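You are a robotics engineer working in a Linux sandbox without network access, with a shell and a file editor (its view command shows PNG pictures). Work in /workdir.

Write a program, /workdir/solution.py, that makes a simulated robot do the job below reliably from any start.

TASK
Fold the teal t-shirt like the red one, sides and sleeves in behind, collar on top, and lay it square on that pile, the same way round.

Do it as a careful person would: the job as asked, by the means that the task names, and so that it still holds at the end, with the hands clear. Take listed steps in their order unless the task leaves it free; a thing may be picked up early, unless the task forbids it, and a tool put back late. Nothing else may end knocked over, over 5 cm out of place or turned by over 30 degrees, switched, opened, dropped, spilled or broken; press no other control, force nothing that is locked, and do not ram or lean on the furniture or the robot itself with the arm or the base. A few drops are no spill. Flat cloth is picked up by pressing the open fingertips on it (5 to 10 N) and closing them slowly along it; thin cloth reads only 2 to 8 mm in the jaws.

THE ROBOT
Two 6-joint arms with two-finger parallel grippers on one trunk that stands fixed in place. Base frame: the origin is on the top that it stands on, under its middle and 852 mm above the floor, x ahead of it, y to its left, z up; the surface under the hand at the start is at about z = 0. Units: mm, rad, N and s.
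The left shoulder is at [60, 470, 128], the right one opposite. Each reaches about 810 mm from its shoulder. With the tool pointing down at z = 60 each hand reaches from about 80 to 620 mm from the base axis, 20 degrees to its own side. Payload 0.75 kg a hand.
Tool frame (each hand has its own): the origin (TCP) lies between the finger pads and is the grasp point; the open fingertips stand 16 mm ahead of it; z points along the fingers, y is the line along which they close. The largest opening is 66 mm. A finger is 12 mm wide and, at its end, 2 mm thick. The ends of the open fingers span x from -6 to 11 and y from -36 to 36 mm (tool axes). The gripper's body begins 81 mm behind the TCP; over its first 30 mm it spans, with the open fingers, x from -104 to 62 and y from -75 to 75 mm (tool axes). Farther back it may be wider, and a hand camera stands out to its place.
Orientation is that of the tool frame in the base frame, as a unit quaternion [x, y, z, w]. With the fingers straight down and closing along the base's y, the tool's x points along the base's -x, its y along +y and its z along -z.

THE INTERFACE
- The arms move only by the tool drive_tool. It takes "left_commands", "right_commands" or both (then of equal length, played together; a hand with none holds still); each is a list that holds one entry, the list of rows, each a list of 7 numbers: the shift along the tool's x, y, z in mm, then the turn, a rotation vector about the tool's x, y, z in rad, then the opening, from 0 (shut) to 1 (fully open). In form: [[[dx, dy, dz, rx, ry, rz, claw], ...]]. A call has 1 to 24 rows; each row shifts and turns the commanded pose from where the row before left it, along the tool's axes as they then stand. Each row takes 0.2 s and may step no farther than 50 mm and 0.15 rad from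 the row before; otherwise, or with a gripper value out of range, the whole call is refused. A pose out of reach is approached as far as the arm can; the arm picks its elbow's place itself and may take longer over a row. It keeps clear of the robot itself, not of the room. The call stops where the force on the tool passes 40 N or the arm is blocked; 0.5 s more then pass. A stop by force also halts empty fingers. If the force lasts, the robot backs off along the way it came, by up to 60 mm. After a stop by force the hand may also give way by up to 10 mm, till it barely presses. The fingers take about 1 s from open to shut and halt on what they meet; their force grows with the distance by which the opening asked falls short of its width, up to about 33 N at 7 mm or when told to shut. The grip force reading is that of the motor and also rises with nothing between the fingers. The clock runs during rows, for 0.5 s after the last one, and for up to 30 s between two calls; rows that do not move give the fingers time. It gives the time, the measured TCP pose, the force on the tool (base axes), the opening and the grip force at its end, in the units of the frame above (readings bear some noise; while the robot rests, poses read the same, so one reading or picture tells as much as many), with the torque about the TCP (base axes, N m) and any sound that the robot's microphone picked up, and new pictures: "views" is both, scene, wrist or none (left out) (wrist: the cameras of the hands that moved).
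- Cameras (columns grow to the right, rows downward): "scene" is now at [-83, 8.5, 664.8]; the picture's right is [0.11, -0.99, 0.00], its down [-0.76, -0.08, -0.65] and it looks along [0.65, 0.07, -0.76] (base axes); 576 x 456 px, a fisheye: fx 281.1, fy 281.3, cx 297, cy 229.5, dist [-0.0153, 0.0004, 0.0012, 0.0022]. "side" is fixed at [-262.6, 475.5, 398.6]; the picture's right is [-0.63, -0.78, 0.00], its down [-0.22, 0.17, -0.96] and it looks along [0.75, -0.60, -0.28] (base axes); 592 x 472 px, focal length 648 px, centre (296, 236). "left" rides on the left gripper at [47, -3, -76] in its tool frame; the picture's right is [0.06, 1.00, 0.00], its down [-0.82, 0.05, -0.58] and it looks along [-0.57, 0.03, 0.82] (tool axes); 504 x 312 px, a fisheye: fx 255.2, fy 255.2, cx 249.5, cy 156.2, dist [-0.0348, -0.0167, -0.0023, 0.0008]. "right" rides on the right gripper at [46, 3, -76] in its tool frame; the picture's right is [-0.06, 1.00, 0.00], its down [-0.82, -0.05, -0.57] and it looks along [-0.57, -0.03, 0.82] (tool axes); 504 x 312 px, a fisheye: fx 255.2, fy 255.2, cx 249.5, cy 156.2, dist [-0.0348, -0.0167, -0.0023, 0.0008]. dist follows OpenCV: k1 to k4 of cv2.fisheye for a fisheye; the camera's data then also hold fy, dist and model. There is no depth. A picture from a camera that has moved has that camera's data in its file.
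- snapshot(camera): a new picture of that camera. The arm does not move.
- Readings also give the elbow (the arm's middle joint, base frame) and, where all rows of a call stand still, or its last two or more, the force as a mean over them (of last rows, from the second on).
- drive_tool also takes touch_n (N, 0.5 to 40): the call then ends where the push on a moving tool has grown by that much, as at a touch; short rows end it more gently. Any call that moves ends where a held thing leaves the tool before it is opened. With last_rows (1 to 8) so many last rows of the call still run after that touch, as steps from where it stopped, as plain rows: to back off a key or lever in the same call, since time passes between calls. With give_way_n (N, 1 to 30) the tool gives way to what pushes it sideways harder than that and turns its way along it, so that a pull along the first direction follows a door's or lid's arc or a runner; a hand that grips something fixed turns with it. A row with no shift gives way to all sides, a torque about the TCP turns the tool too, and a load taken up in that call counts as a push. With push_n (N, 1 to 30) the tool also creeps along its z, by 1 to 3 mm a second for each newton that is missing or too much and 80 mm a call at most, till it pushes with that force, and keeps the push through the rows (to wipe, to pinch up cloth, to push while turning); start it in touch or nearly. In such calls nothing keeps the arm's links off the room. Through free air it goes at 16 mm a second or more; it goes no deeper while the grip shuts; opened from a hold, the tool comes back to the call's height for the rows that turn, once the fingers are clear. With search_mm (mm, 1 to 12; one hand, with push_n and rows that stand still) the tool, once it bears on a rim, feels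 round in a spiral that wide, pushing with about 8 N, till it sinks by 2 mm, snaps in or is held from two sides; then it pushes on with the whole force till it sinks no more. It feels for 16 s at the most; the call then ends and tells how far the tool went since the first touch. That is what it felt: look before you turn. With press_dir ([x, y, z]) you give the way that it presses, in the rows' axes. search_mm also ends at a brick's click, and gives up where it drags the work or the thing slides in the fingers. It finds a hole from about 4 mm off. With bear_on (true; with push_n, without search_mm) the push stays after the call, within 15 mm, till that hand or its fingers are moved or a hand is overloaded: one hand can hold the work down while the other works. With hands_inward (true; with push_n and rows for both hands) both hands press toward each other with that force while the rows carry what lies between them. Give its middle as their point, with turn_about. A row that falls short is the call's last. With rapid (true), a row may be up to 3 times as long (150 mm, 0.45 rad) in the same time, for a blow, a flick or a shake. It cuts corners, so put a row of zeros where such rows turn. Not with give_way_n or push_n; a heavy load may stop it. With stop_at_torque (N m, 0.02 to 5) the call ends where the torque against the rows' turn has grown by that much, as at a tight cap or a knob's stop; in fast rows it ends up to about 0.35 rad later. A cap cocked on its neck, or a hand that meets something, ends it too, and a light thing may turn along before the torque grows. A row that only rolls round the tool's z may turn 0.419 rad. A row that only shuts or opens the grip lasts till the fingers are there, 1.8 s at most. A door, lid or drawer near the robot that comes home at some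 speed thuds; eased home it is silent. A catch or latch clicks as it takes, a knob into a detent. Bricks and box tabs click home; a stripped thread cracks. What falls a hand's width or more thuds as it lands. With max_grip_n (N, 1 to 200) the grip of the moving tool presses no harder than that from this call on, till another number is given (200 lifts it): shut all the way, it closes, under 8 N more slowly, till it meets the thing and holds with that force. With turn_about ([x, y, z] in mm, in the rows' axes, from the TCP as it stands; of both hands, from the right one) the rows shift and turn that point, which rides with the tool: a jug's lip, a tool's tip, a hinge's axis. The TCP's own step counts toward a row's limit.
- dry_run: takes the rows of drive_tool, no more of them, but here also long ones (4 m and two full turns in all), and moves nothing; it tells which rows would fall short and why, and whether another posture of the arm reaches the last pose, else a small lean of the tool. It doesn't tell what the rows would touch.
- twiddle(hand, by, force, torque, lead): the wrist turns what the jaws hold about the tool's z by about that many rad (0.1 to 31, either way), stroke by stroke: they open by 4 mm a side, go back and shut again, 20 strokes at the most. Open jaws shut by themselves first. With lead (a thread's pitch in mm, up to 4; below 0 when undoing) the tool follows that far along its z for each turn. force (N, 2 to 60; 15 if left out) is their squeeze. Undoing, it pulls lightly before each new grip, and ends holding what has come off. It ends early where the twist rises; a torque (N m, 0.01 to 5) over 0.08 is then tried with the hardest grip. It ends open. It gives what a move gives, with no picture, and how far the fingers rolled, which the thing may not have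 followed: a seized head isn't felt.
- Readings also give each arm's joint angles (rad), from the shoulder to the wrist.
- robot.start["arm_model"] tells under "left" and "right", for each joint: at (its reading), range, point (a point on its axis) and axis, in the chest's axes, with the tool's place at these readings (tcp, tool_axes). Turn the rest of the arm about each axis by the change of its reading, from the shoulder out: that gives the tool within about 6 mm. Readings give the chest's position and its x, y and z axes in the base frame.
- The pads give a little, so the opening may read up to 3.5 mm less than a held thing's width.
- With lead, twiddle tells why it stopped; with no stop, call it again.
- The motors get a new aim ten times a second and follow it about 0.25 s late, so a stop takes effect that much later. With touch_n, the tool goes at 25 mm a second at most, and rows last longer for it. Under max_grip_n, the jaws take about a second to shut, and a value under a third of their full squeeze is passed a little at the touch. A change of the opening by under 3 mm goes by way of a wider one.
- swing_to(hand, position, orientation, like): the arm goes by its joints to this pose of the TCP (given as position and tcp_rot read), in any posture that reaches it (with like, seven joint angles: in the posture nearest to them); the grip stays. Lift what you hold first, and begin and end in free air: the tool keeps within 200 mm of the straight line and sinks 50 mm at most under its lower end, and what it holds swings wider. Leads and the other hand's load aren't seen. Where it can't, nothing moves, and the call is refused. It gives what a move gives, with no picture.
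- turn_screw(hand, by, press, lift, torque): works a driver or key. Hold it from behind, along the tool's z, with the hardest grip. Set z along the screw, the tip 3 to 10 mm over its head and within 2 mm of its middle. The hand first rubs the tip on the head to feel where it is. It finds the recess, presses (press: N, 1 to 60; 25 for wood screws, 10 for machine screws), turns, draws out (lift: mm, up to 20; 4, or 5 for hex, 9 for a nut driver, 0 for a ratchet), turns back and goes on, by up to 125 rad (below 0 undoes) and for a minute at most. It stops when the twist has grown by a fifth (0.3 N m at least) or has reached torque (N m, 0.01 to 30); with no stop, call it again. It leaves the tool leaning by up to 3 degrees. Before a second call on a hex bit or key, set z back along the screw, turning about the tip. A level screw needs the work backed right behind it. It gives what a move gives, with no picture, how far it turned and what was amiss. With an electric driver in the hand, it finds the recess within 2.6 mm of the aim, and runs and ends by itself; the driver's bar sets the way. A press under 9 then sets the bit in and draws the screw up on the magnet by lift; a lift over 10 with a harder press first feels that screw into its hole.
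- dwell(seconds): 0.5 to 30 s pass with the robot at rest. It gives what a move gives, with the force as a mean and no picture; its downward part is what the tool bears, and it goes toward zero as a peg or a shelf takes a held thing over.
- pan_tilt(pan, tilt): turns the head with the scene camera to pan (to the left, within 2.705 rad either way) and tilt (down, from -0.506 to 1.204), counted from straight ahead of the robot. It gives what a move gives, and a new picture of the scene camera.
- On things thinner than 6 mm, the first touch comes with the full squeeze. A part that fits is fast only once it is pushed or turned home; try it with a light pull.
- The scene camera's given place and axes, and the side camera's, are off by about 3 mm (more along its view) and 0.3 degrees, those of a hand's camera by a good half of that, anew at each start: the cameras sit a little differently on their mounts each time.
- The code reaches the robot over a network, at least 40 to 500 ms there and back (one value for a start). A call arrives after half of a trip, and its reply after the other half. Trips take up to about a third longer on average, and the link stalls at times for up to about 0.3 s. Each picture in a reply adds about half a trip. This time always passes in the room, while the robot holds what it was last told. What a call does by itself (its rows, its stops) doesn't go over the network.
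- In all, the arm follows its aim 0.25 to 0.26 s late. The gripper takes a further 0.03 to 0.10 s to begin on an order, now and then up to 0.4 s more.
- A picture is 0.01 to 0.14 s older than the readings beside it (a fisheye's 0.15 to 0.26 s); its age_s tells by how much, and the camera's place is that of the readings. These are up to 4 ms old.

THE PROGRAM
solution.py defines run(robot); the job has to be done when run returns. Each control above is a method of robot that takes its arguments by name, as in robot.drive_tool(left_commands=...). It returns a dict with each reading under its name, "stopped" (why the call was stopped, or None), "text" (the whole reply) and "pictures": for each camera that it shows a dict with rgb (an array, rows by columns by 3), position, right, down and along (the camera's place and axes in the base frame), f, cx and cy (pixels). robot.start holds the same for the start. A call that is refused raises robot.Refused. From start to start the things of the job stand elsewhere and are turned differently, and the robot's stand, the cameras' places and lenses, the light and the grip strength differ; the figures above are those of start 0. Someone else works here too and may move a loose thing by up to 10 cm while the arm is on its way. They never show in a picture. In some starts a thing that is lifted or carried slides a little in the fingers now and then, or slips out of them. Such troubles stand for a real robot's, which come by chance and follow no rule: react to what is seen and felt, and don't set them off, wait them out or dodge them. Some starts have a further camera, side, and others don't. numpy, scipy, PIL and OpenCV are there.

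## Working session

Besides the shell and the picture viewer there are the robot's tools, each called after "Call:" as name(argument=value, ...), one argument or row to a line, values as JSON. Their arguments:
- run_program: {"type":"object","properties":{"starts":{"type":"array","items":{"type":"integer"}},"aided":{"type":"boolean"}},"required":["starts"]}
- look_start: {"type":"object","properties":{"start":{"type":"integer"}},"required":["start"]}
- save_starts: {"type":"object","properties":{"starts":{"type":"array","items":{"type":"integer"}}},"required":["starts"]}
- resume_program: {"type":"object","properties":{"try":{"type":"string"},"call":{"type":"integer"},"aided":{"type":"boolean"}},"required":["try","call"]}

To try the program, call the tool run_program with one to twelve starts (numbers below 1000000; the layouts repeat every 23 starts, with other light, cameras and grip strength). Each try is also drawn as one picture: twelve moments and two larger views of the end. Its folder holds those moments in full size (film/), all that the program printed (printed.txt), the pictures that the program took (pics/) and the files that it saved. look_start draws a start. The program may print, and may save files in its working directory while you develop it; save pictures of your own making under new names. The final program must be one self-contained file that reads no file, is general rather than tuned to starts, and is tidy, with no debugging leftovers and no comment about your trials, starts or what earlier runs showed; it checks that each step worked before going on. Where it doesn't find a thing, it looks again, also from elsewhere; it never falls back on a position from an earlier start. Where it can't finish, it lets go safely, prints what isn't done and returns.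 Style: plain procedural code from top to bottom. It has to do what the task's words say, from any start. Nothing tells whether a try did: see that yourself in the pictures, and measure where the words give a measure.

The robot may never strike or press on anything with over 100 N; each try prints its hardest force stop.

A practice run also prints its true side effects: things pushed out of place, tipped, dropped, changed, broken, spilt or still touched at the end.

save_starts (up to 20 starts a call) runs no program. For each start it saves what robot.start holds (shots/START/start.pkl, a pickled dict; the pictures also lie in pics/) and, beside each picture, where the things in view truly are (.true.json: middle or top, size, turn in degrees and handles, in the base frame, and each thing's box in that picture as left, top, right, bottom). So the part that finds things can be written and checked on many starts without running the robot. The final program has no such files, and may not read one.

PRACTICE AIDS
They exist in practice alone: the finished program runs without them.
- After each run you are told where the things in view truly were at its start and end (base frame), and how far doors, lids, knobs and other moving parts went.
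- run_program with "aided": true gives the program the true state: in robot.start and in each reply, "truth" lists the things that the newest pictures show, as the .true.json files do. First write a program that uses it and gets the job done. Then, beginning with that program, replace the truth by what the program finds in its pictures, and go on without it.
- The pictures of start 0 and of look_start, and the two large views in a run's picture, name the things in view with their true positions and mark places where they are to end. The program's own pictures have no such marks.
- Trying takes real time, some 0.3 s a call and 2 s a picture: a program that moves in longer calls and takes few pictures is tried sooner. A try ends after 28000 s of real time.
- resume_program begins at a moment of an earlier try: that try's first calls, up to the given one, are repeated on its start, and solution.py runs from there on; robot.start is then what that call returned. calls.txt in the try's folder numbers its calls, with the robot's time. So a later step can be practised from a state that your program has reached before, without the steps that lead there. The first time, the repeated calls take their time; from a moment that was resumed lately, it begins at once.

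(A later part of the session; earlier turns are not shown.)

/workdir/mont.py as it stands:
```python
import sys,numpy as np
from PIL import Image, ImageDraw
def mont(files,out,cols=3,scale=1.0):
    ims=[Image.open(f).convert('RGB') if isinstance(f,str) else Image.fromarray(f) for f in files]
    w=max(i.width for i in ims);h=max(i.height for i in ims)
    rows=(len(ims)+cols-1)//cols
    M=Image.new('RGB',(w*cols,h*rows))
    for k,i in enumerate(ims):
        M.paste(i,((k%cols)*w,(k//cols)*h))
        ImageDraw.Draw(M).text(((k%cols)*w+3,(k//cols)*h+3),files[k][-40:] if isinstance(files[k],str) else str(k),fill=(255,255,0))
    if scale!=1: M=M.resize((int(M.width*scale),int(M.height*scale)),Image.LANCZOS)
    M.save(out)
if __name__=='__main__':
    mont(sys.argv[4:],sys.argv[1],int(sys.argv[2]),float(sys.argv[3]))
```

```bash
cd /workdir && sed -n 470,935p solution.py
```

```text
    """The folded teal shirt; its white print leaves a notch in the outline at the end away from the collar."""
    hull = hull_of(outline)
    notch = outline_of(cv2.erode(filled(hull) & (1 - filled(outline)), np.ones((9, 9))), 400)
    if notch is None:
        raise Mishap("the front of the shirt does not show on top")
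    rough = heading(middle_of(hull) - middle_of(notch))
    corners = cv2.boxPoints(cv2.minAreaRect(cells_of(hull)))[:, ::-1]
    return folded_shape(hull, toward(rough + wrap(heading(corners[1] - corners[0]) - rough, np.pi / 2)))


def spot(lie, along, across):
    """The place on a shirt that lies so far up from the middle of its hem and so far to the left."""
    return lie["hem"] + lie["up"] * along + left_of(lie["up"]) * across


def edge_at(along, side):
    """How far the shirt reaches from its centre line, to the left (1) or right (-1)."""
    return crossing(shirt["shape"], np.array([along, 0.0]), np.array([0.0, side]))


def measure_shirt(outline):
    """Finds the spread-out shirt's hem and direction from its line of symmetry."""
    middle, tree = middle_of(outline), cKDTree(outline)
    offset = outline[::6] - middle
    ways = [toward(angle) for angle in np.radians(np.arange(-90, 90, 0.5))]
    up = ways[np.argmin([tree.query(middle + 2 * np.outer(offset @ way, way) - offset)[0].mean() for way in ways])]
    if offset[np.argmax(np.abs(offset @ left_of(up)))] @ up < 0:
        up = -up
    hem = middle - up * crossing(outline, middle, -up, 30)
    shape = (outline - hem) @ axes_of(up).T
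    cuff = (shape[shape[:, 1].argmax(), 0] + shape[shape[:, 1].argmin(), 0]) / 2
    shirt.update(hem=hem, up=up, shape=shape, landmarks=shape[::8], length=shape[:, 0].max(),
                 stations={"hem": 22.0, "cuff": cuff - 18})


def landmark_misses(guess, tree):
    return tree.query(guess[:2] + shirt["landmarks"] @ axes_of(toward(guess[2])))[0]


def follow_shirt(outline):
    """Finds the shirt again by the part of its outline that no fold has changed."""
    tree = cKDTree(outline)
    by_middle = outline.mean(axis=0) - shirt["shape"].mean(axis=0) @ axes_of(shirt["up"])
    fits = [least_squares(landmark_misses, np.r_[hem, heading(shirt["up"]) + turn], x_scale=[1, 1, 0.004],
                          loss="soft_l1", f_scale=3.0, max_nfev=40, args=(tree,))
            for hem in (shirt["hem"], by_middle) for turn in (0.0, -0.3, 0.3)]
    best = fits[np.argmin([fit.cost for fit in fits])]
    if np.median(best.fun) > 10:
        raise Mishap("the shirt is crumpled")
    shape = (outline - best.x[:2]) @ axes_of(toward(best.x[2])).T
    shirt.update(hem=best.x[:2], up=toward(best.x[2]), shape=shape, landmarks=shape[::8])


def pile_gap(points):
    pile = seen["pile"]
    offset = np.abs((points - pile["middle"]) @ axes_of(pile["up"]).T) - [pile["length"] / 2, pile["width"] / 2]
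    return offset.max(axis=-1).min()


def size_miss(packet):
    return max(abs(packet[measure] - seen["pile"][measure]) for measure in ("width", "length"))


def edge_misses(packet):
    """How far the packet's far, left, near and right edges lie outside those of the pile."""
    pile = seen["pile"]
    directions = np.vstack([axes_of(pile["up"]), -axes_of(pile["up"])])
    return (packet["outline"] @ directions.T).max(axis=0) - (pile["outline"] @ directions.T).max(axis=0)


def park(robot):
    """Takes both hands out of the way and returns the scene camera's picture."""
    reply = move(robot, {hand: [in_reach(hand, changed(hand, height=max(110, arms[hand]["pose"][2]))),
                                pose([320, 410 * SIDE[hand]], 230, -0.8 * SIDE[hand], 40)] for hand in HANDS},
                 views="scene")
    for hand in HANDS:
        if arms[hand]["unsure"]:
            aim_as_read(hand)
            arms[hand]["unsure"] = False
    return reply["pictures"]["scene"]


def look(robot, low, high):
    """Returns the teal shirt's outline and notes the pile; turns the head if either is not to be seen."""
    camera = park(robot)
    for pan, tilt in HEAD_POSITIONS[1:]:
        outline = outline_of(teal_view(camera, low, high))
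        covered = outline is not None and "pile" in seen and pile_gap(outline) < 0
        pile = follow_pile(camera) if covered else find_pile(camera)
        if outline is not None and pile is not None:
            seen.update(outline=outline, heights=(low, high), pile=pile)
            return outline
        camera = robot.pan_tilt(pan=pan, tilt=tilt)["pictures"]["scene"]
    raise Trouble("the teal shirt or the pile is not to be seen")


def check_unmoved(camera):
    directions = np.array([toward(angle) for angle in np.arange(8) * np.pi / 4])
    if overhang(teal_view(camera, *seen["heights"]), seen["outline"], directions).max() > 8:
        raise Mishap("the shirt has been moved")
    if np.linalg.norm(follow_pile(camera)["middle"] - seen["pile"]["middle"]) > 8:
        raise Mishap("the pile has been moved")


# ---------------------------------------------------------------- handling cloth

def lowered(hand_pose, height, press=0.0):
    return np.r_[hand_pose[:2], height, hand_pose[3:7], press]


def edge_grip(edge, out, yaw, depth, tilt):
    """One finger depth in from the cloth's edge and one outside it, tilted so that the outer one is lower."""
    opening = depth + 12.0
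    return {"pose": pose(edge + out * (opening / 2 - depth), 0, yaw, opening, -out * tilt), "out": out}


def release(robot, sweeps):
    """Opens the hands a little and wipes the pinched edges down flat, each by its sweep."""
    paths = {}
    for hand, sweep in sweeps.items():
        height = arms[hand]["pose"][2]
        paths[hand] = [in_reach(hand, changed(hand, sweep * part, height + rise, 24))
                       for part, rise in ((0.2, 0), (0.9, 8), (1.0, 60))]
    move(robot, paths, step=15, grip=6)


def press_down(robot, poses, height):
    """Lowers the open hands to the height, and on till each one is felt to bear on the cloth."""
    above = {hand: [in_reach(hand, lowered(hand_pose, height + 85))] for hand, hand_pose in poses.items()}
    check_unmoved(move(robot, above, views="scene")["pictures"]["scene"])
    move(robot, {hand: [lowered(hand_pose, height + 27)] for hand, hand_pose in poses.items()}, step=25)
    free = list(poses)
    for goal in height - 4.0 * np.arange(4):
        reply = move(robot, {hand: [lowered(poses[hand], goal, 6)] for hand in free}, step=9, rest=1)
        free = [hand for hand in free
                if reply[hand + "_contact_force"][2] < (9 if fingertips(hand)[2] - goal > 3.5 else 19)]
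        if not free:
            return


def pinch(robot, grips, thickness, level=0.0):
    """Picks up edges: the inner finger pins the cloth while the outer one scoops the edge against it."""
    press_down(robot, {hand: grip["pose"] for hand, grip in grips.items()}, level + thickness - 4)
    move(robot, {hand: [changed(hand, grip["out"] * (2 - grip["pose"][6] / 2), fingertips(hand)[2] - 6, 0, 7)]
                 for hand, grip in grips.items()}, grip=6, rest=1)
    move(robot, {hand: [changed(hand, height=level + 14)] for hand in grips}, step=22)
    if min(map(width, grips)) < EMPTY_JAWS:
        release(robot, {hand: grip["out"] * 25 for hand, grip in grips.items()})
        raise Mishap("the fingers have missed the cloth")


def swing_over(robot, grips, paths, sweeps, step):
    """Carries pinched edges along their paths and lets go; after an early slip it lays them back instead."""
    try:
        move(robot, paths, step=step, holding=True)
    except Mishap as mishap:
        print(f"Looking again: {mishap}.")
        done = progress(paths)
        if done < 0.5 * max(map(len, paths.values())):
            move(robot, {hand: path[done::-1] for hand, path in paths.items()}, step=step)
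            sweeps = {hand: grip["out"] * 25 for hand, grip in grips.items()}
        else:
            move(robot, {hand: path[done:] for hand, path in paths.items()}, step=step)
    release(robot, sweeps)


def slide(robot, places, shift, turn, thickness, twist=0.0):
    """Presses both hands on the cloth, and shifts and turns it about the point between them."""
    middle = (places["left"] + places["right"]) / 2
    lean = max(0.0, 270 - np.linalg.norm(places["left"] - places["right"])) / 295  # keeps the grippers apart
    paths = {hand: [] for hand in HANDS}
    for hand in HANDS:
        for part in np.linspace(0, 1, 4 + int(6 * abs(turn))):
            place = middle + shift * part + turned(places[hand] - middle, turn * part) * (1 + 0.02 * part)
            yaw = twist + turn * (part - 0.5) - SIDE[hand] * np.pi / 2
            paths[hand].append(in_reach(hand, pose(place, 0, yaw, 42, toward(yaw) * lean), limit=LONG_REACH))
    move(robot, {hand: [in_reach(hand, pose((arms[hand]["pose"][:2] + places[hand]) / 2, 130, -side * np.pi / 2, 42,
                                            (0, -side * lean)))] for hand, side in SIDE.items()})
    press_down(robot, {hand: path[0] for hand, path in paths.items()}, thickness - 4)
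    move(robot, {hand: [lowered(stop, fingertips(hand)[2] - 4, 3) for stop in path]
                 + [in_reach(hand, lowered(path[-1], 60))] for hand, path in paths.items()}, step=16, turn=0.145)


# ---------------------------------------------------------------- bringing the shirt within reach

def shortfalls(lie, which):
    """By how many mm a lie of the shirt misses each need of a fold ("left", "right" or "half")."""
    points = lie["hem"] + shirt["shape"][::15] @ axes_of(lie["up"])
    farthest, gap, skew = points[:, 0].max(), pile_gap(points), abs(heading(lie["up"]))
    if which == "half":
        return np.array([115 - lie["hem"][0], farthest - 560, 55 - gap, (skew - 0.2) * 200,
                         abs(lie["hem"][1]) - 60, abs(spot(lie, shirt["length"], 0)[1]) - 60])
    corner, cuff = (spot(lie, *shirt["edges"][part]) for part in ("hem", "cuff"))
    most_x, least_gap, most_skew = (595, 35, 0.35) if which == "right" else (545, 12, 0.15)
    landing = spot(lie, shirt["stations"]["cuff"], -SIDE[which] * 50)
    return np.array([distance_from(OTHER[which], corner) - 575, distance_from(which, cuff) - 565,
                     distance_from(which, landing) - 740, 120 - corner[0], 115 - lie["hem"][0],
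                     farthest - most_x, least_gap - gap, (skew - most_skew) * 200])


def best_lie(which):
    lies = [{"hem": np.array([x, y], float), "up": toward(angle)}
            for x in range(120, 200, 10) for y in range(-50, 200, 10) for angle in np.arange(-0.3, 0.31, 0.05)]
    costs = [np.maximum(shortfalls(lie, which) + 10, 0).sum()
             + 0.03 * sum(np.linalg.norm(spot(lie, end, 0) - spot(shirt, end, 0)) for end in (0, shirt["length"]))
             for lie in lies]
    return lies[np.argmin(costs)]


def make_room(robot, which):
    """Slides the shirt to where the fold can be made, with the hands on its leading side. False if it lies well."""
    now = np.maximum(shortfalls(shirt, which), 0).sum()
    goal = best_lie(which)
    if now < np.maximum(shortfalls(goal, which), 0).sum() + (25 if shirt.get("slid for") == which else 8):
        return False
    corners = {(end, side): (along, side * part * edge_at(along, side)) for side in (1, -1)
               for end, along, part in (("hem", 55, 0.65), ("chest", shirt["stations"]["cuff"] + 20, 0.7))}
    pairs = [{"left": corners["chest", 1], "right": corners["chest", -1]},
             {"left": corners["chest", 1], "right": corners["hem", 1]},
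             {"left": corners["hem", -1], "right": corners["chest", -1]},
             {"left": corners["hem", 1], "right": corners["hem", -1]}]
    pairs = [pair for pair in pairs if np.linalg.norm(np.subtract(pair["left"], pair["right"])) > 190]
    centre = spot(shirt, shirt["length"] / 2, 0)
    leads = [min(unit(spot(shirt, *corner) - centre) @ (spot(goal, *corner) - spot(shirt, *corner))
                 for corner in pair.values()) for pair in pairs]
    pair = pairs[np.argmax(leads)]
    between = np.mean(list(pair.values()), axis=0)
    slide(robot, {hand: spot(shirt, *pair[hand]) for hand in HANDS}, spot(goal, *between) - spot(shirt, *between),
          heading(goal["up"]) - heading(shirt["up"]), 4)
    shirt.update(goal, **{"slid for": which})
    return True


# ---------------------------------------------------------------- the steps

def calibrate(robot):
    """Learns where the hands truly are, by matching the shirt's outline in their cameras to the scene camera's."""
    outline = look(robot, 4, 4)
    x, y = np.clip(outline.mean(axis=0), [280, 0], [380, 80])
    tours = {"left": [((x, y + 230), 220, -1.57), ((x + 70, y + 200), 120, -0.3), ((x - 110, y + 170), 130, -2.3),
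                      ((x + 10, 30), 170, -0.6), ((230, -40), 150, -2.0)],
             "right": [((230, 50), 150, 2.0), ((x + 10, -10), 170, 0.9), ((x - 90, y - 190), 140, 2.2),
                       ((x + 60, y - 330), 160, 1.3), ((x, y - 380), 240, 1.57)]}
    replies = [move(robot, {hand: [pose(*stop, FULL_OPEN)] for hand, stop in zip(tours, stops)}, rest=4, views="wrist")
               for stops in zip(*tours.values())]
    check_unmoved(park(robot))
    fits = {hand: fit_offsets(hand, replies, outline) for hand in HANDS}
    if max(miss for _, miss in fits.values()) > 0.7:
        return False
    for hand in HANDS:
        arms[hand]["offsets"] = fits[hand][0]
    measure_shirt(outline)
    return True


def fold_side(robot, side, parts):
    """Lays the hem corner, the sleeve or both over onto the back, about lines as far apart as the pile is wide."""
    out, depth = left_of(shirt["up"]) * side, 22.0
    grips = {hand: edge_grip(spot(shirt, *shirt["edges"][part]), out, heading(shirt["up"]), depth, 0.07)
             for hand, part in parts.items()}
    shirt["landmarks"] = shirt["landmarks"][shirt["landmarks"][:, 1] * side < 60]
    pinch(robot, grips, 2)
    paths, apart = {hand: [] for hand in parts}, {"cuff": shirt["up"], "hem": -shirt["up"]}
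    for hand, part in parts.items():
        radius = max(abs(shirt["edges"][part][1]) - depth - seen["pile"]["width"] / 2 - FOLD_ALLOWANCE[part], 5)
        for share in np.linspace(0, 1, 11):
            stop = changed(hand, -out * radius * (1 - np.cos(np.pi * share)),
                           13 + 0.75 * radius * np.sin(np.pi * share) + share * (2 if part == "cuff" else -2))
            stop[4:6] = stop[4:6] * (1 - share) - apart[part] * 0.1 * share
            paths[hand].append(in_reach(hand, stop, limit=max(EASY_REACH, FULL_REACH - 100 * share)))
    swing_over(robot, grips, paths, {hand: apart[part] * 8 - out * 40 for hand, part in parts.items()}, 22)


def fold_in_half(robot):
    """Takes the shoulders by their outer edges and lays them on the hem, rolling the hands to turn the collar over."""
    up, neck = shirt["up"], crossing(seen["outline"], shirt["hem"], shirt["up"], 10)
    along, depth = neck - 28, 25.0
    if min(crossing(seen["outline"], spot(shirt, 0, side * 50), up) for side in (1, -1)) < shirt["length"] - 45:
        raise Mishap("the shoulders do not lie flat")
    apart = edge_at(along - 8, 1) + edge_at(along - 8, -1) - 2 * depth
    tilt = max(0.25, (175 - apart) / 210)  # keeps the grippers' bodies clear of each other
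    grips = {}
    for hand, side in SIDE.items():
        grips[hand] = edge_grip(spot(shirt, along, side * edge_at(along - 8, side)), left_of(up) * side, heading(up),
                                depth, tilt)
        grips[hand]["pose"] = in_reach(hand, grips[hand]["pose"], up, LONG_REACH)
    pinch(robot, grips, 7)
    pull, radius = max(0, 150 - shirt["hem"][0]), along - neck / 2 + 1
    paths = {hand: [] for hand in HANDS}
    for hand, side in SIDE.items():
        out, first_lean = left_of(up) * side, up * (arms[hand]["pose"][4:6] @ up)
        for share in np.linspace(0, 1, 17):
            shift = up * (pull - radius * (1 - np.cos(np.pi * share))) + out * 3 * min(1, 4 * share)
            height = 14 + 0.5 * radius * np.sin(np.pi * share) + 11 * share
            inward = np.interp(share, [0, 0.25, 0.6, 0.9], [tilt, 0.65, 0.65, max(tilt, 0.4)])
            stop = pose(fingertips(hand)[:2] + shift, height, heading(up) - side * 3.05 * min(1, share / 0.85), 0,
                        first_lean * max(0, 1 - 3 * share) - out * inward)
            paths[hand].append(in_reach(hand, stop))
    swing_over(robot, grips, paths, {hand: grip["out"] * (depth + 8) for hand, grip in grips.items()}, 28)


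def fold(robot):
    """Makes the next fold that is still wanting: right side, left side, collar onto hem."""
    outline = look(robot, 4, 8)
    if np.ptp(outline @ shirt["up"]) < 0.7 * shirt["length"]:
        packet = find_packet(outline)
        if size_miss(packet) > 60:
            raise Trouble("the folded shirt is far from the size of the pile")
        return True
    follow_shirt(outline)
    for hand in ("right", "left"):
        side = SIDE[hand]
        shirt["edges"] = {part: (along, side * edge_at(along, side)) for part, along in shirt["stations"].items()}
        outside = [part for part in ("cuff", "hem") if side * shirt["edges"][part][1] > seen["pile"]["width"] / 2 + 25]
        if outside:
            if not make_room(robot, hand):
                fold_side(robot, side, dict(zip((hand, OTHER[hand]), outside)))
            return False
    if not make_room(robot, "half"):
        fold_in_half(robot)
    return False


def ramp():
    """Middle and heading from which the packet can be drawn onto the pile, as nearly along its diagonal as may be."""
    pile = seen["pile"]
    diagonal = heading(pile["up"]) + np.arctan2(pile["width"], pile["length"])
    for bend in sorted(np.arange(-0.6, 1.3, 0.05), key=abs):
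        middle = pile["middle"] + 290 * toward(diagonal + bend)
        if max(distance_from(hand, middle) for hand in HANDS) < 665 and 250 < middle[0] < 460:
            return middle, heading(pile["up"]) + 1.6 * bend
    raise Trouble("there is no room beside the pile")


def turn_round(robot, packet):
    """Turns the packet on the table by up to a quarter turn and slides it toward the ramp. False if it lies there."""
    goal, angle = ramp()
    turn = wrap(angle - heading(packet["up"]))
    if abs(turn) < 0.17 and np.linalg.norm(goal - packet["middle"]) < 25:
        return False
    if abs(turn) > 1.9:
        turn, goal = np.copysign(np.pi / 2, turn), np.array([330.0, max(packet["middle"][1], goal[1], 20)])
    line = (np.pi - turn * 1.05) / 2
    slant = wrap(line - heading(left_of(packet["up"])), np.pi)
    twist = np.clip(slant, -0.6, 0.6) - slant  # keeps the fingers off the collar
    between = -15 * packet["up"]
    slide(robot, {hand: packet["middle"] + between + SIDE[hand] * 68 * toward(line + twist) for hand in HANDS},
          goal + turned(between, turn) - packet["middle"] - between, turn * 1.05, 12, twist)
    return True


def pull_clear(robot, outline):
    """Draws a packet that leans on the pile back onto the table, by the side that faces away."""
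    hand, middle = "right", middle_of(outline)
    away = unit(middle - seen["pile"]["middle"])
    place = middle + away * (crossing(outline, middle, away) - 45)
    press_down(robot, {hand: in_reach(hand, pose(place, 0, 1.0, 30))}, 8)
    move(robot, {hand: [in_reach(hand, changed(hand, away * 130, fingertips(hand)[2] - 4, press=3)),
                        in_reach(hand, changed(hand, away * 130, 60))]}, step=16)


def leading_corner(packet):
    """Direction to the end of the fold that faces the pile; only there do all layers hang together."""
    pile = seen["pile"]
    ways = [unit([-pile["length"], side * pile["width"]]) for side in (1, -1)] @ axes_of(packet["up"])
    return ways[np.argmax(ways @ (pile["middle"] - packet["middle"]))]


def draw_onto_pile(robot, packet, level):
    """Lifts the leading corner and tows the packet, which follows like a trailer with its axle behind the middle."""
    hand, pile, depth = "right", seen["pile"], 32.0
    shift, out = pile["middle"] - packet["middle"], leading_corner(packet)
    last_out = turned(out, heading(pile["up"]) - heading(packet["up"]))
    corner = crossing(packet["outline"], packet["middle"], out, 5)
    from_shoulder = pile["middle"] + last_out * corner - arms[hand]["shoulder"][:2]
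    yaw = 1 + wrap(heading(out) + np.copysign(np.pi / 2, from_shoulder @ left_of(last_out)) - 1)
    pinch(robot, {hand: edge_grip(packet["middle"] + out * corner, out, yaw, depth, 0.04 if level else 0.2)}, 9, level)

    axle, drawbar, last_way = packet["middle"] - out * TOW_AXLE, TOW_AXLE + corner - depth, turned(last_out, -TOW_SKEW)
    travel = packet["middle"] + shift + last_out * (corner - depth + TOW_STRETCH) - last_way * drawbar - axle
    if level:
        travel = unit(out + last_way) * (travel @ unit(out + last_way))
    distance = np.linalg.norm(travel)
    track = CubicHermiteSpline([0, 1], [axle, axle + travel], [out * distance * 0.8, last_way * distance * 1.2])
    path = [changed(hand, height=level + 30)]
    for share in np.linspace(0, 1, 4 + int(distance / 18))[1:]:
        way = unit(track(share, 1))
        height = min(70 + level + 1.5 * share * distance, TOW_HEIGHT, 70 + 1.5 * (1 - share) * distance)
        place = track(share) + way * (drawbar - 0.25 * (height - 62))
        path.append(in_reach(hand, pose(place, height, yaw + wrap(heading(way) - heading(out)), 0)))
    path.append(lowered(path[-1], PILE_TOP + 13))
    move(robot, {hand: path}, step=22, holding=True, rest=1)
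    release(robot, {hand: last_out * 10})


def stack(robot):
    """Makes the next move that brings the packet square onto the pile."""
    outline = look(robot, 8, 23)
    distance = np.linalg.norm(middle_of(outline) - seen["pile"]["middle"])
    if distance > 200 and pile_gap(outline) > -25:
        packet = find_packet(outline)
        if not turn_round(robot, packet):
            draw_onto_pile(robot, packet, 0.0)
        return False
    if distance > 120:
        pull_clear(robot, outline)
        return False
    packet = find_packet(look(robot, PILE_TOP + 8, PILE_TOP + 25))
    pile = seen["pile"]
    miss, tugs = np.abs(edge_misses(packet)).max(), shirt.get("tugs", 0)
    if miss > TOLERANCE - 3 and leading_corner(packet) @ (pile["middle"] - packet["middle"]) > 12 and tugs < MOST_TUGS:
        shirt["tugs"] = tugs + 1
        draw_onto_pile(robot, packet, PILE_TOP)
        return False
    if max(miss, size_miss(packet)) > TOLERANCE or packet["up"] @ pile["up"] < 0.96:
        raise Trouble("it lies on the pile, but does not match its edges")
    return True


def let_go(robot):
    """Lays down whatever the hands hold and opens them."""
    holders = [hand for hand in HANDS if arms[hand]["pose"][6] < 10 and width(hand) > EMPTY_JAWS]
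    if holders:
        move(robot, {hand: [changed(hand, height=25 + PILE_TOP * (pile_gap(fingertips(hand)[:2]) < 30))]
                     for hand in holders}, step=20)
        release(robot, {hand: np.zeros(2) for hand in holders})


def carry_out(robot, step):
    """Repeats a step till it finds nothing left to do."""
    for _ in range(ROUNDS):
        try:
            if step(robot):
                return
        except Mishap as mishap:
            print(f"Looking again: {mishap}.")
            let_go(robot)
    raise Trouble("it has not come right after several goes")


def give_up(robot):
    try:
        let_go(robot)
        park(robot)
    except (Trouble, robot.Refused) as trouble:
        print(f"The hands are opened where they stand: {trouble}.")
        robot.drive_tool(**{hand + "_commands": [[[0, 0, 0, 0, 0, 0, 1]]] for hand in HANDS})


def run(robot):
    set_up(robot)
    wanting = "the teal shirt is neither folded nor on the pile"
    try:
        robot.pan_tilt(pan=HEAD_POSITIONS[0][0], tilt=HEAD_POSITIONS[0][1])
        carry_out(robot, calibrate)
        carry_out(robot, fold)
        wanting = "the teal shirt does not lie neatly on the pile"
        carry_out(robot, stack)
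        print("Done: the teal shirt lies folded on the pile.")
    except (Trouble, robot.Refused) as trouble:
        print(f"Not done: {wanting} ({trouble}).")
        give_up(robot)
```

```bash
cd /workdir && cmp solution.py solution_025.py && echo same && ls runs | tail -3
```

```text
same
026_start298
026_start306
027_start289
```

Call:
run_program(
  starts=[400,401,402,403,404,405,406,407,408,409,410,411],
)

```text
start 400: the program ran to its end; ended at 209 s after 77 calls; force stops 0; side effects: none; picture: runs/028_start400/film.png
truly, at the start (base frame, mm): teal t-shirt middle [374.0, 56.0, 2.0], its own corners (two of the hem, then the upper outer ends) [[166.0, -91.0, 2.0], [171.0, 210.0, 3.0], [479.0, 285.0, 3.0], [471.0, -176.0, 3.0]], the middle of its top edge [554.0, 53.0, 2.0], 100% lying open; folded red t-shirt middle [229.0, -262.0, 30.0], turned -93.0 degrees; folded blue t-shirt middle [235.0, -269.0, 10.0], turned -96.0 degrees
truly, at the end (base frame, mm): teal t-shirt middle [227.0, -269.0, 53.0], its own corners (two of the hem, then the upper outer ends) [[321.0, -259.0, 51.0], [317.0, -314.0, 51.0], [212.0, -258.0, 45.0], [225.0, -281.0, 50.0]], the middle of its top edge [322.0, -277.0, 49.0], 28% lying open; folded red t-shirt middle [229.0, -262.0, 30.0], turned -93.0 degrees; folded blue t-shirt middle [235.0, -269.0, 10.0], turned -96.0 degrees
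Done: the teal shirt lies folded on the pile.

start 401: the program ran to its end; ended at 231 s after 90 calls; force stops 0; side effects: none; picture: runs/028_start401/film.png
truly, at the start (base frame, mm): teal t-shirt middle [316.0, 115.0, 2.0], its own corners (two of the hem, then the upper outer ends) [[75.0, 36.0, 2.0], [169.0, 322.0, 3.0], [485.0, 301.0, 3.0], [340.0, -136.0, 3.0]], the middle of its top edge [487.0, 58.0, 2.0], 100% lying open; folded red t-shirt middle [151.0, -238.0, 30.0], turned -111.0 degrees; folded blue t-shirt middle [150.0, -247.0, 10.0], turned -114.0 degrees
truly, at the end (base frame, mm): teal t-shirt middle [151.0, -242.0, 53.0], its own corners (two of the hem, then the upper outer ends) [[250.0, -241.0, 50.0], [225.0, -299.0, 51.0], [119.0, -254.0, 50.0], [149.0, -263.0, 59.0]], the middle of its top edge [237.0, -279.0, 49.0], 28% lying open; folded red t-shirt middle [151.0, -238.0, 30.0], turned -111.0 degrees; folded blue t-shirt middle [150.0, -247.0, 10.0], turned -114.0 degrees
Done: the teal shirt lies folded on the pile.

start 402: the program ran to its end; ended at 211 s after 82 calls; force stops 0; side effects: none; picture: runs/028_start402/film.png
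truly, at the start (base frame, mm): teal t-shirt middle [347.0, 91.0, 2.0], its own corners (two of the hem, then the upper outer ends) [[180.0, -101.0, 2.0], [114.0, 193.0, 3.0], [395.0, 338.0, 3.0], [496.0, -111.0, 3.0]], the middle of its top edge [522.0, 131.0, 2.0], 100% lying open; folded red t-shirt middle [186.0, -215.0, 30.0], turned -91.0 degrees; folded blue t-shirt middle [192.0, -222.0, 10.0], turned -93.0 degrees
truly, at the end (base frame, mm): teal t-shirt middle [192.0, -216.0, 54.0], its own corners (two of the hem, then the upper outer ends) [[282.0, -201.0, 55.0], [272.0, -256.0, 50.0], [164.0, -232.0, 45.0], [179.0, -206.0, 46.0]], the middle of its top edge [290.0, -215.0, 51.0], 29% lying open; folded red t-shirt middle [186.0, -215.0, 30.0], turned -91.0 degrees; folded blue t-shirt middle [192.0, -222.0, 10.0], turned -93.0 degrees
Done: the teal shirt lies folded on the pile.

start 403: the program ran to its end; ended at 237 s after 89 calls; force stops 0; side effects: none; picture: runs/028_start403/film.png
truly, at the start (base frame, mm): teal t-shirt middle [260.0, 110.0, 2.0], its own corners (two of the hem, then the upper outer ends) [[76.0, -67.0, 2.0], [37.0, 232.0, 3.0], [330.0, 351.0, 3.0], [390.0, -105.0, 3.0]], the middle of its top edge [438.0, 133.0, 2.0], 100% lying open; folded red t-shirt middle [159.0, -245.0, 30.0], turned -100.0 degrees; folded blue t-shirt middle [162.0, -253.0, 10.0], turned -102.0 degrees
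truly, at the end (base frame, mm): teal t-shirt middle [163.0, -248.0, 53.0], its own corners (two of the hem, then the upper outer ends) [[257.0, -227.0, 50.0], [245.0, -288.0, 51.0], [122.0, -272.0, 50.0], [165.0, -256.0, 45.0]], the middle of its top edge [255.0, -267.0, 49.0], 28% lying open; folded red t-shirt middle [159.0, -245.0, 30.0], turned -100.0 degrees; folded blue t-shirt middle [162.0, -253.0, 10.0], turned -102.0 degrees
Done: the teal shirt lies folded on the pile.

start 404: the program ran to its end; ended at 216 s after 80 calls; force stops 0; side effects: none; picture: runs/028_start404/film.png
truly, at the start (base frame, mm): teal t-shirt middle [414.0, 93.0, 2.0], its own corners (two of the hem, then the upper outer ends) [[195.0, -37.0, 2.0], [225.0, 263.0, 3.0], [537.0, 312.0, 3.0], [492.0, -147.0, 3.0]], the middle of its top edge [593.0, 75.0, 2.0], 100% lying open; folded red t-shirt middle [169.0, -253.0, 30.0], turned -86.0 degrees; folded blue t-shirt middle [176.0, -259.0, 10.0], turned -89.0 degrees
truly, at the end (base frame, mm): teal t-shirt middle [168.0, -260.0, 53.0], its own corners (two of the hem, then the upper outer ends) [[255.0, -229.0, 51.0], [259.0, -291.0, 51.0], [159.0, -242.0, 46.0], [177.0, -278.0, 51.0]], the middle of its top edge [267.0, -260.0, 47.0], 29% lying open; folded red t-shirt middle [169.0, -253.0, 30.0], turned -86.0 degrees; folded blue t-shirt middle [176.0, -259.0, 10.0], turned -89.0 degrees
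Done: the teal shirt lies folded on the pile.

start 405: the program ran to its end; ended at 249 s after 84 calls; force stops 0; side effects: none; picture: runs/028_start405/film.png
truly, at the start (base frame, mm): teal t-shirt middle [309.0, 66.0, 2.0], its own corners (two of the hem, then the upper outer ends) [[118.0, -102.0, 2.0], [91.0, 198.0, 3.0], [389.0, 305.0, 3.0], [430.0, -154.0, 3.0]], the middle of its top edge [488.0, 82.0, 2.0], 100% lying open; folded red t-shirt middle [135.0, -236.0, 30.0], turned -93.0 degrees; folded blue t-shirt middle [140.0, -243.0, 10.0], turned -96.0 degrees
truly, at the end (base frame, mm): teal t-shirt middle [134.0, -242.0, 53.0], its own corners (two of the hem, then the upper outer ends) [[227.0, -211.0, 51.0], [219.0, -277.0, 50.0], [131.0, -225.0, 46.0], [164.0, -284.0, 63.0]], the middle of its top edge [231.0, -244.0, 47.0], 27% lying open; folded red t-shirt middle [135.0, -236.0, 30.0], turned -93.0 degrees; folded blue t-shirt middle [140.0, -243.0, 10.0], turned -96.0 degrees
Done: the teal shirt lies folded on the pile.

start 406: the program ran to its end; ended at 220 s after 79 calls; force stops 0; side effects: none; picture: runs/028_start406/film.png
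truly, at the start (base frame, mm): teal t-shirt middle [388.0, 86.0, 2.0], its own corners (two of the hem, then the upper outer ends) [[209.0, -95.0, 2.0], [162.0, 203.0, 3.0], [452.0, 329.0, 3.0], [523.0, -126.0, 3.0]], the middle of its top edge [566.0, 114.0, 2.0], 100% lying open; folded red t-shirt middle [195.0, -242.0, 30.0], turned -106.0 degrees; folded blue t-shirt middle [196.0, -251.0, 10.0], turned -109.0 degrees
truly, at the end (base frame, mm): teal t-shirt middle [196.0, -239.0, 53.0], its own corners (two of the hem, then the upper outer ends) [[291.0, -222.0, 50.0], [276.0, -284.0, 51.0], [176.0, -250.0, 51.0], [205.0, -250.0, 54.0]], the middle of its top edge [289.0, -264.0, 47.0], 30% lying open; folded red t-shirt middle [195.0, -242.0, 30.0], turned -106.0 degrees; folded blue t-shirt middle [196.0, -251.0, 10.0], turned -109.0 degrees
Done: the teal shirt lies folded on the pile.

start 407: the program ran to its end; ended at 200 s after 72 calls; force stops 0; side effects: none; picture: runs/028_start407/film.png
truly, at the start (base frame, mm): teal t-shirt middle [405.0, -3.0, 2.0], its own corners (two of the hem, then the upper outer ends) [[199.0, -152.0, 2.0], [201.0, 149.0, 3.0], [508.0, 227.0, 3.0], [504.0, -234.0, 3.0]], the middle of its top edge [585.0, -4.0, 2.0], 100% lying open; folded red t-shirt middle [372.0, -355.0, 30.0], turned -54.0 degrees; folded blue t-shirt middle [378.0, -361.0, 10.0], turned -57.0 degrees
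truly, at the end (base frame, mm): teal t-shirt middle [371.0, -362.0, 52.0], its own corners (two of the hem, then the upper outer ends) [[422.0, -277.0, 55.0], [462.0, -327.0, 55.0], [356.0, -352.0, 45.0], [412.0, -378.0, 56.0]], the middle of its top edge [451.0, -313.0, 52.0], 29% lying open; folded red t-shirt middle [372.0, -355.0, 30.0], turned -54.0 degrees; folded blue t-shirt middle [378.0, -361.0, 10.0], turned -57.0 degrees
Done: the teal shirt lies folded on the pile.

start 408: the program ran to its end; ended at 198 s after 80 calls; force stops 0; side effects: none; picture: runs/028_start408/film.png
truly, at the start (base frame, mm): teal t-shirt middle [321.0, 111.0, 2.0], its own corners (two of the hem, then the upper outer ends) [[91.0, 2.0, 2.0], [148.0, 298.0, 3.0], [464.0, 318.0, 3.0], [376.0, -134.0, 3.0]], the middle of its top edge [498.0, 77.0, 2.0], 100% lying open; folded red t-shirt middle [359.0, -322.0, 30.0], turned -71.0 degrees; folded blue t-shirt middle [367.0, -322.0, 10.0], turned -73.0 degrees
truly, at the end (base frame, mm): teal t-shirt middle [352.0, -316.0, 54.0], its own corners (two of the hem, then the upper outer ends) [[419.0, -254.0, 51.0], [434.0, -290.0, 49.0], [332.0, -344.0, 47.0], [352.0, -312.0, 50.0]], the middle of its top edge [438.0, -273.0, 48.0], 28% lying open; folded red t-shirt middle [359.0, -322.0, 30.0], turned -71.0 degrees; folded blue t-shirt middle [367.0, -322.0, 10.0], turned -73.0 degrees
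Done: the teal shirt lies folded on the pile.

start 409: the program ran to its end; ended at 207 s after 65 calls; force stops 0; side effects: none; picture: runs/028_start409/film.png
truly, at the start (base frame, mm): teal t-shirt middle [341.0, 74.0, 2.0], its own corners (two of the hem, then the upper outer ends) [[124.0, -60.0, 2.0], [149.0, 240.0, 3.0], [460.0, 295.0, 3.0], [423.0, -164.0, 3.0]], the middle of its top edge [520.0, 59.0, 2.0], 100% lying open; folded red t-shirt middle [256.0, -281.0, 30.0], turned -80.0 degrees; folded blue t-shirt middle [264.0, -283.0, 10.0], turned -83.0 degrees
truly, at the end (base frame, mm): teal t-shirt middle [246.0, -284.0, 52.0], its own corners (two of the hem, then the upper outer ends) [[333.0, -227.0, 49.0], [345.0, -285.0, 54.0], [238.0, -262.0, 48.0], [282.0, -333.0, 56.0]], the middle of its top edge [336.0, -263.0, 48.0], 27% lying open; folded red t-shirt middle [256.0, -281.0, 30.0], turned -80.0 degrees; folded blue t-shirt middle [264.0, -283.0, 10.0], turned -83.0 degrees
Done: the teal shirt lies folded on the pile.

start 410: the program ran to its end; ended at 222 s after 73 calls; force stops 0; side effects: none; picture: runs/028_start410/film.png
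truly, at the start (base frame, mm): teal t-shirt middle [346.0, 108.0, 2.0], its own corners (two of the hem, then the upper outer ends) [[125.0, -19.0, 2.0], [159.0, 281.0, 3.0], [472.0, 326.0, 3.0], [421.0, -132.0, 3.0]], the middle of its top edge [525.0, 89.0, 2.0], 100% lying open; folded red t-shirt middle [204.0, -285.0, 30.0], turned -112.0 degrees; folded blue t-shirt middle [203.0, -294.0, 10.0], turned -115.0 degrees
truly, at the end (base frame, mm): teal t-shirt middle [206.0, -284.0, 52.0], its own corners (two of the hem, then the upper outer ends) [[307.0, -285.0, 51.0], [279.0, -345.0, 51.0], [199.0, -282.0, 46.0], [223.0, -313.0, 53.0]], the middle of its top edge [290.0, -320.0, 48.0], 29% lying open; folded red t-shirt middle [204.0, -285.0, 30.0], turned -112.0 degrees; folded blue t-shirt middle [203.0, -294.0, 10.0], turned -115.0 degrees
Done: the teal shirt lies folded on the pile.

start 411: the program ran to its end; ended at 204 s after 76 calls; force stops 0; side effects: none; picture: runs/028_start411/film.png
truly, at the start (base frame, mm): teal t-shirt middle [282.0, 57.0, 2.0], its own corners (two of the hem, then the upper outer ends) [[95.0, -117.0, 2.0], [61.0, 183.0, 3.0], [356.0, 297.0, 3.0], [409.0, -161.0, 3.0]], the middle of its top edge [461.0, 77.0, 2.0], 100% lying open; folded red t-shirt middle [272.0, -400.0, 30.0], turned -101.0 degrees; folded blue t-shirt middle [275.0, -408.0, 10.0], turned -103.0 degrees
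truly, at the end (base frame, mm): teal t-shirt middle [264.0, -400.0, 53.0], its own corners (two of the hem, then the upper outer ends) [[365.0, -388.0, 57.0], [353.0, -445.0, 51.0], [246.0, -402.0, 46.0], [279.0, -413.0, 56.0]], the middle of its top edge [354.0, -412.0, 48.0], 28% lying open; folded red t-shirt middle [272.0, -400.0, 30.0], turned -101.0 degrees; folded blue t-shirt middle [275.0, -408.0, 10.0], turned -103.0 degrees
Done: the teal shirt lies folded on the pile.
```

```bash
cd /workdir && python3 judge.py 028 && ls runs/028_start400 runs/028_start400/film
```

```text
028_start400 edges far,left,near,right [ -2  -8 -18   5] size 178 x 177 turn 0
028_start401 edges far,left,near,right [  5   2 -27  -1] size 177 x 182 turn 1
028_start402 edges far,left,near,right [  6   7 -24   6] size 173 x 193 turn -3
028_start403 edges far,left,near,right [ -4   2 -19   3] size 174 x 185 turn 1
028_start404 edges far,left,near,right [  0 -12 -16   5] size 179 x 173 turn -2
028_start405 edges far,left,near,right [  0  -7 -12   4] size 184 x 175 turn 3
028_start406 edges far,left,near,right [  0  11 -14   0] size 178 x 190 turn 3
028_start407 edges far,left,near,right [  0  -1 -11   6] size 185 x 177 turn 4
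028_start408 edges far,left,near,right [ -4  21  -7 -17] size 173 x 171 turn 11
028_start409 edges far,left,near,right [-6  7 -1 -4] size 184 x 176 turn 6
028_start410 edges far,left,near,right [  6   4 -24   1] size 179 x 185 turn 1
028_start411 edges far,left,near,right [-10   4 -11  -7] size 169 x 176 turn 6
{'name': 'folded red t-shirt', 'centre': [272.0, -400.0, 30.0], 'size': [180.0, 199.0, 20.0], 'yaw': -101.0, 'tilt': 0, 'foot_top_z': [20.0, 41.0], 'box': [445, 185, 499, 260]}
runs/028_start400:
calls.txt
film
film.png
pics
printed.txt
solution.py

runs/028_start400/film:
00_0s.png
01_12s.png
02_34s.png
03_51s.png
04_71s.png
05_86s.png
06_110s.png
07_129s.png
08_151s.png
09_172s.png
10_204s.png
11_209s.png
```

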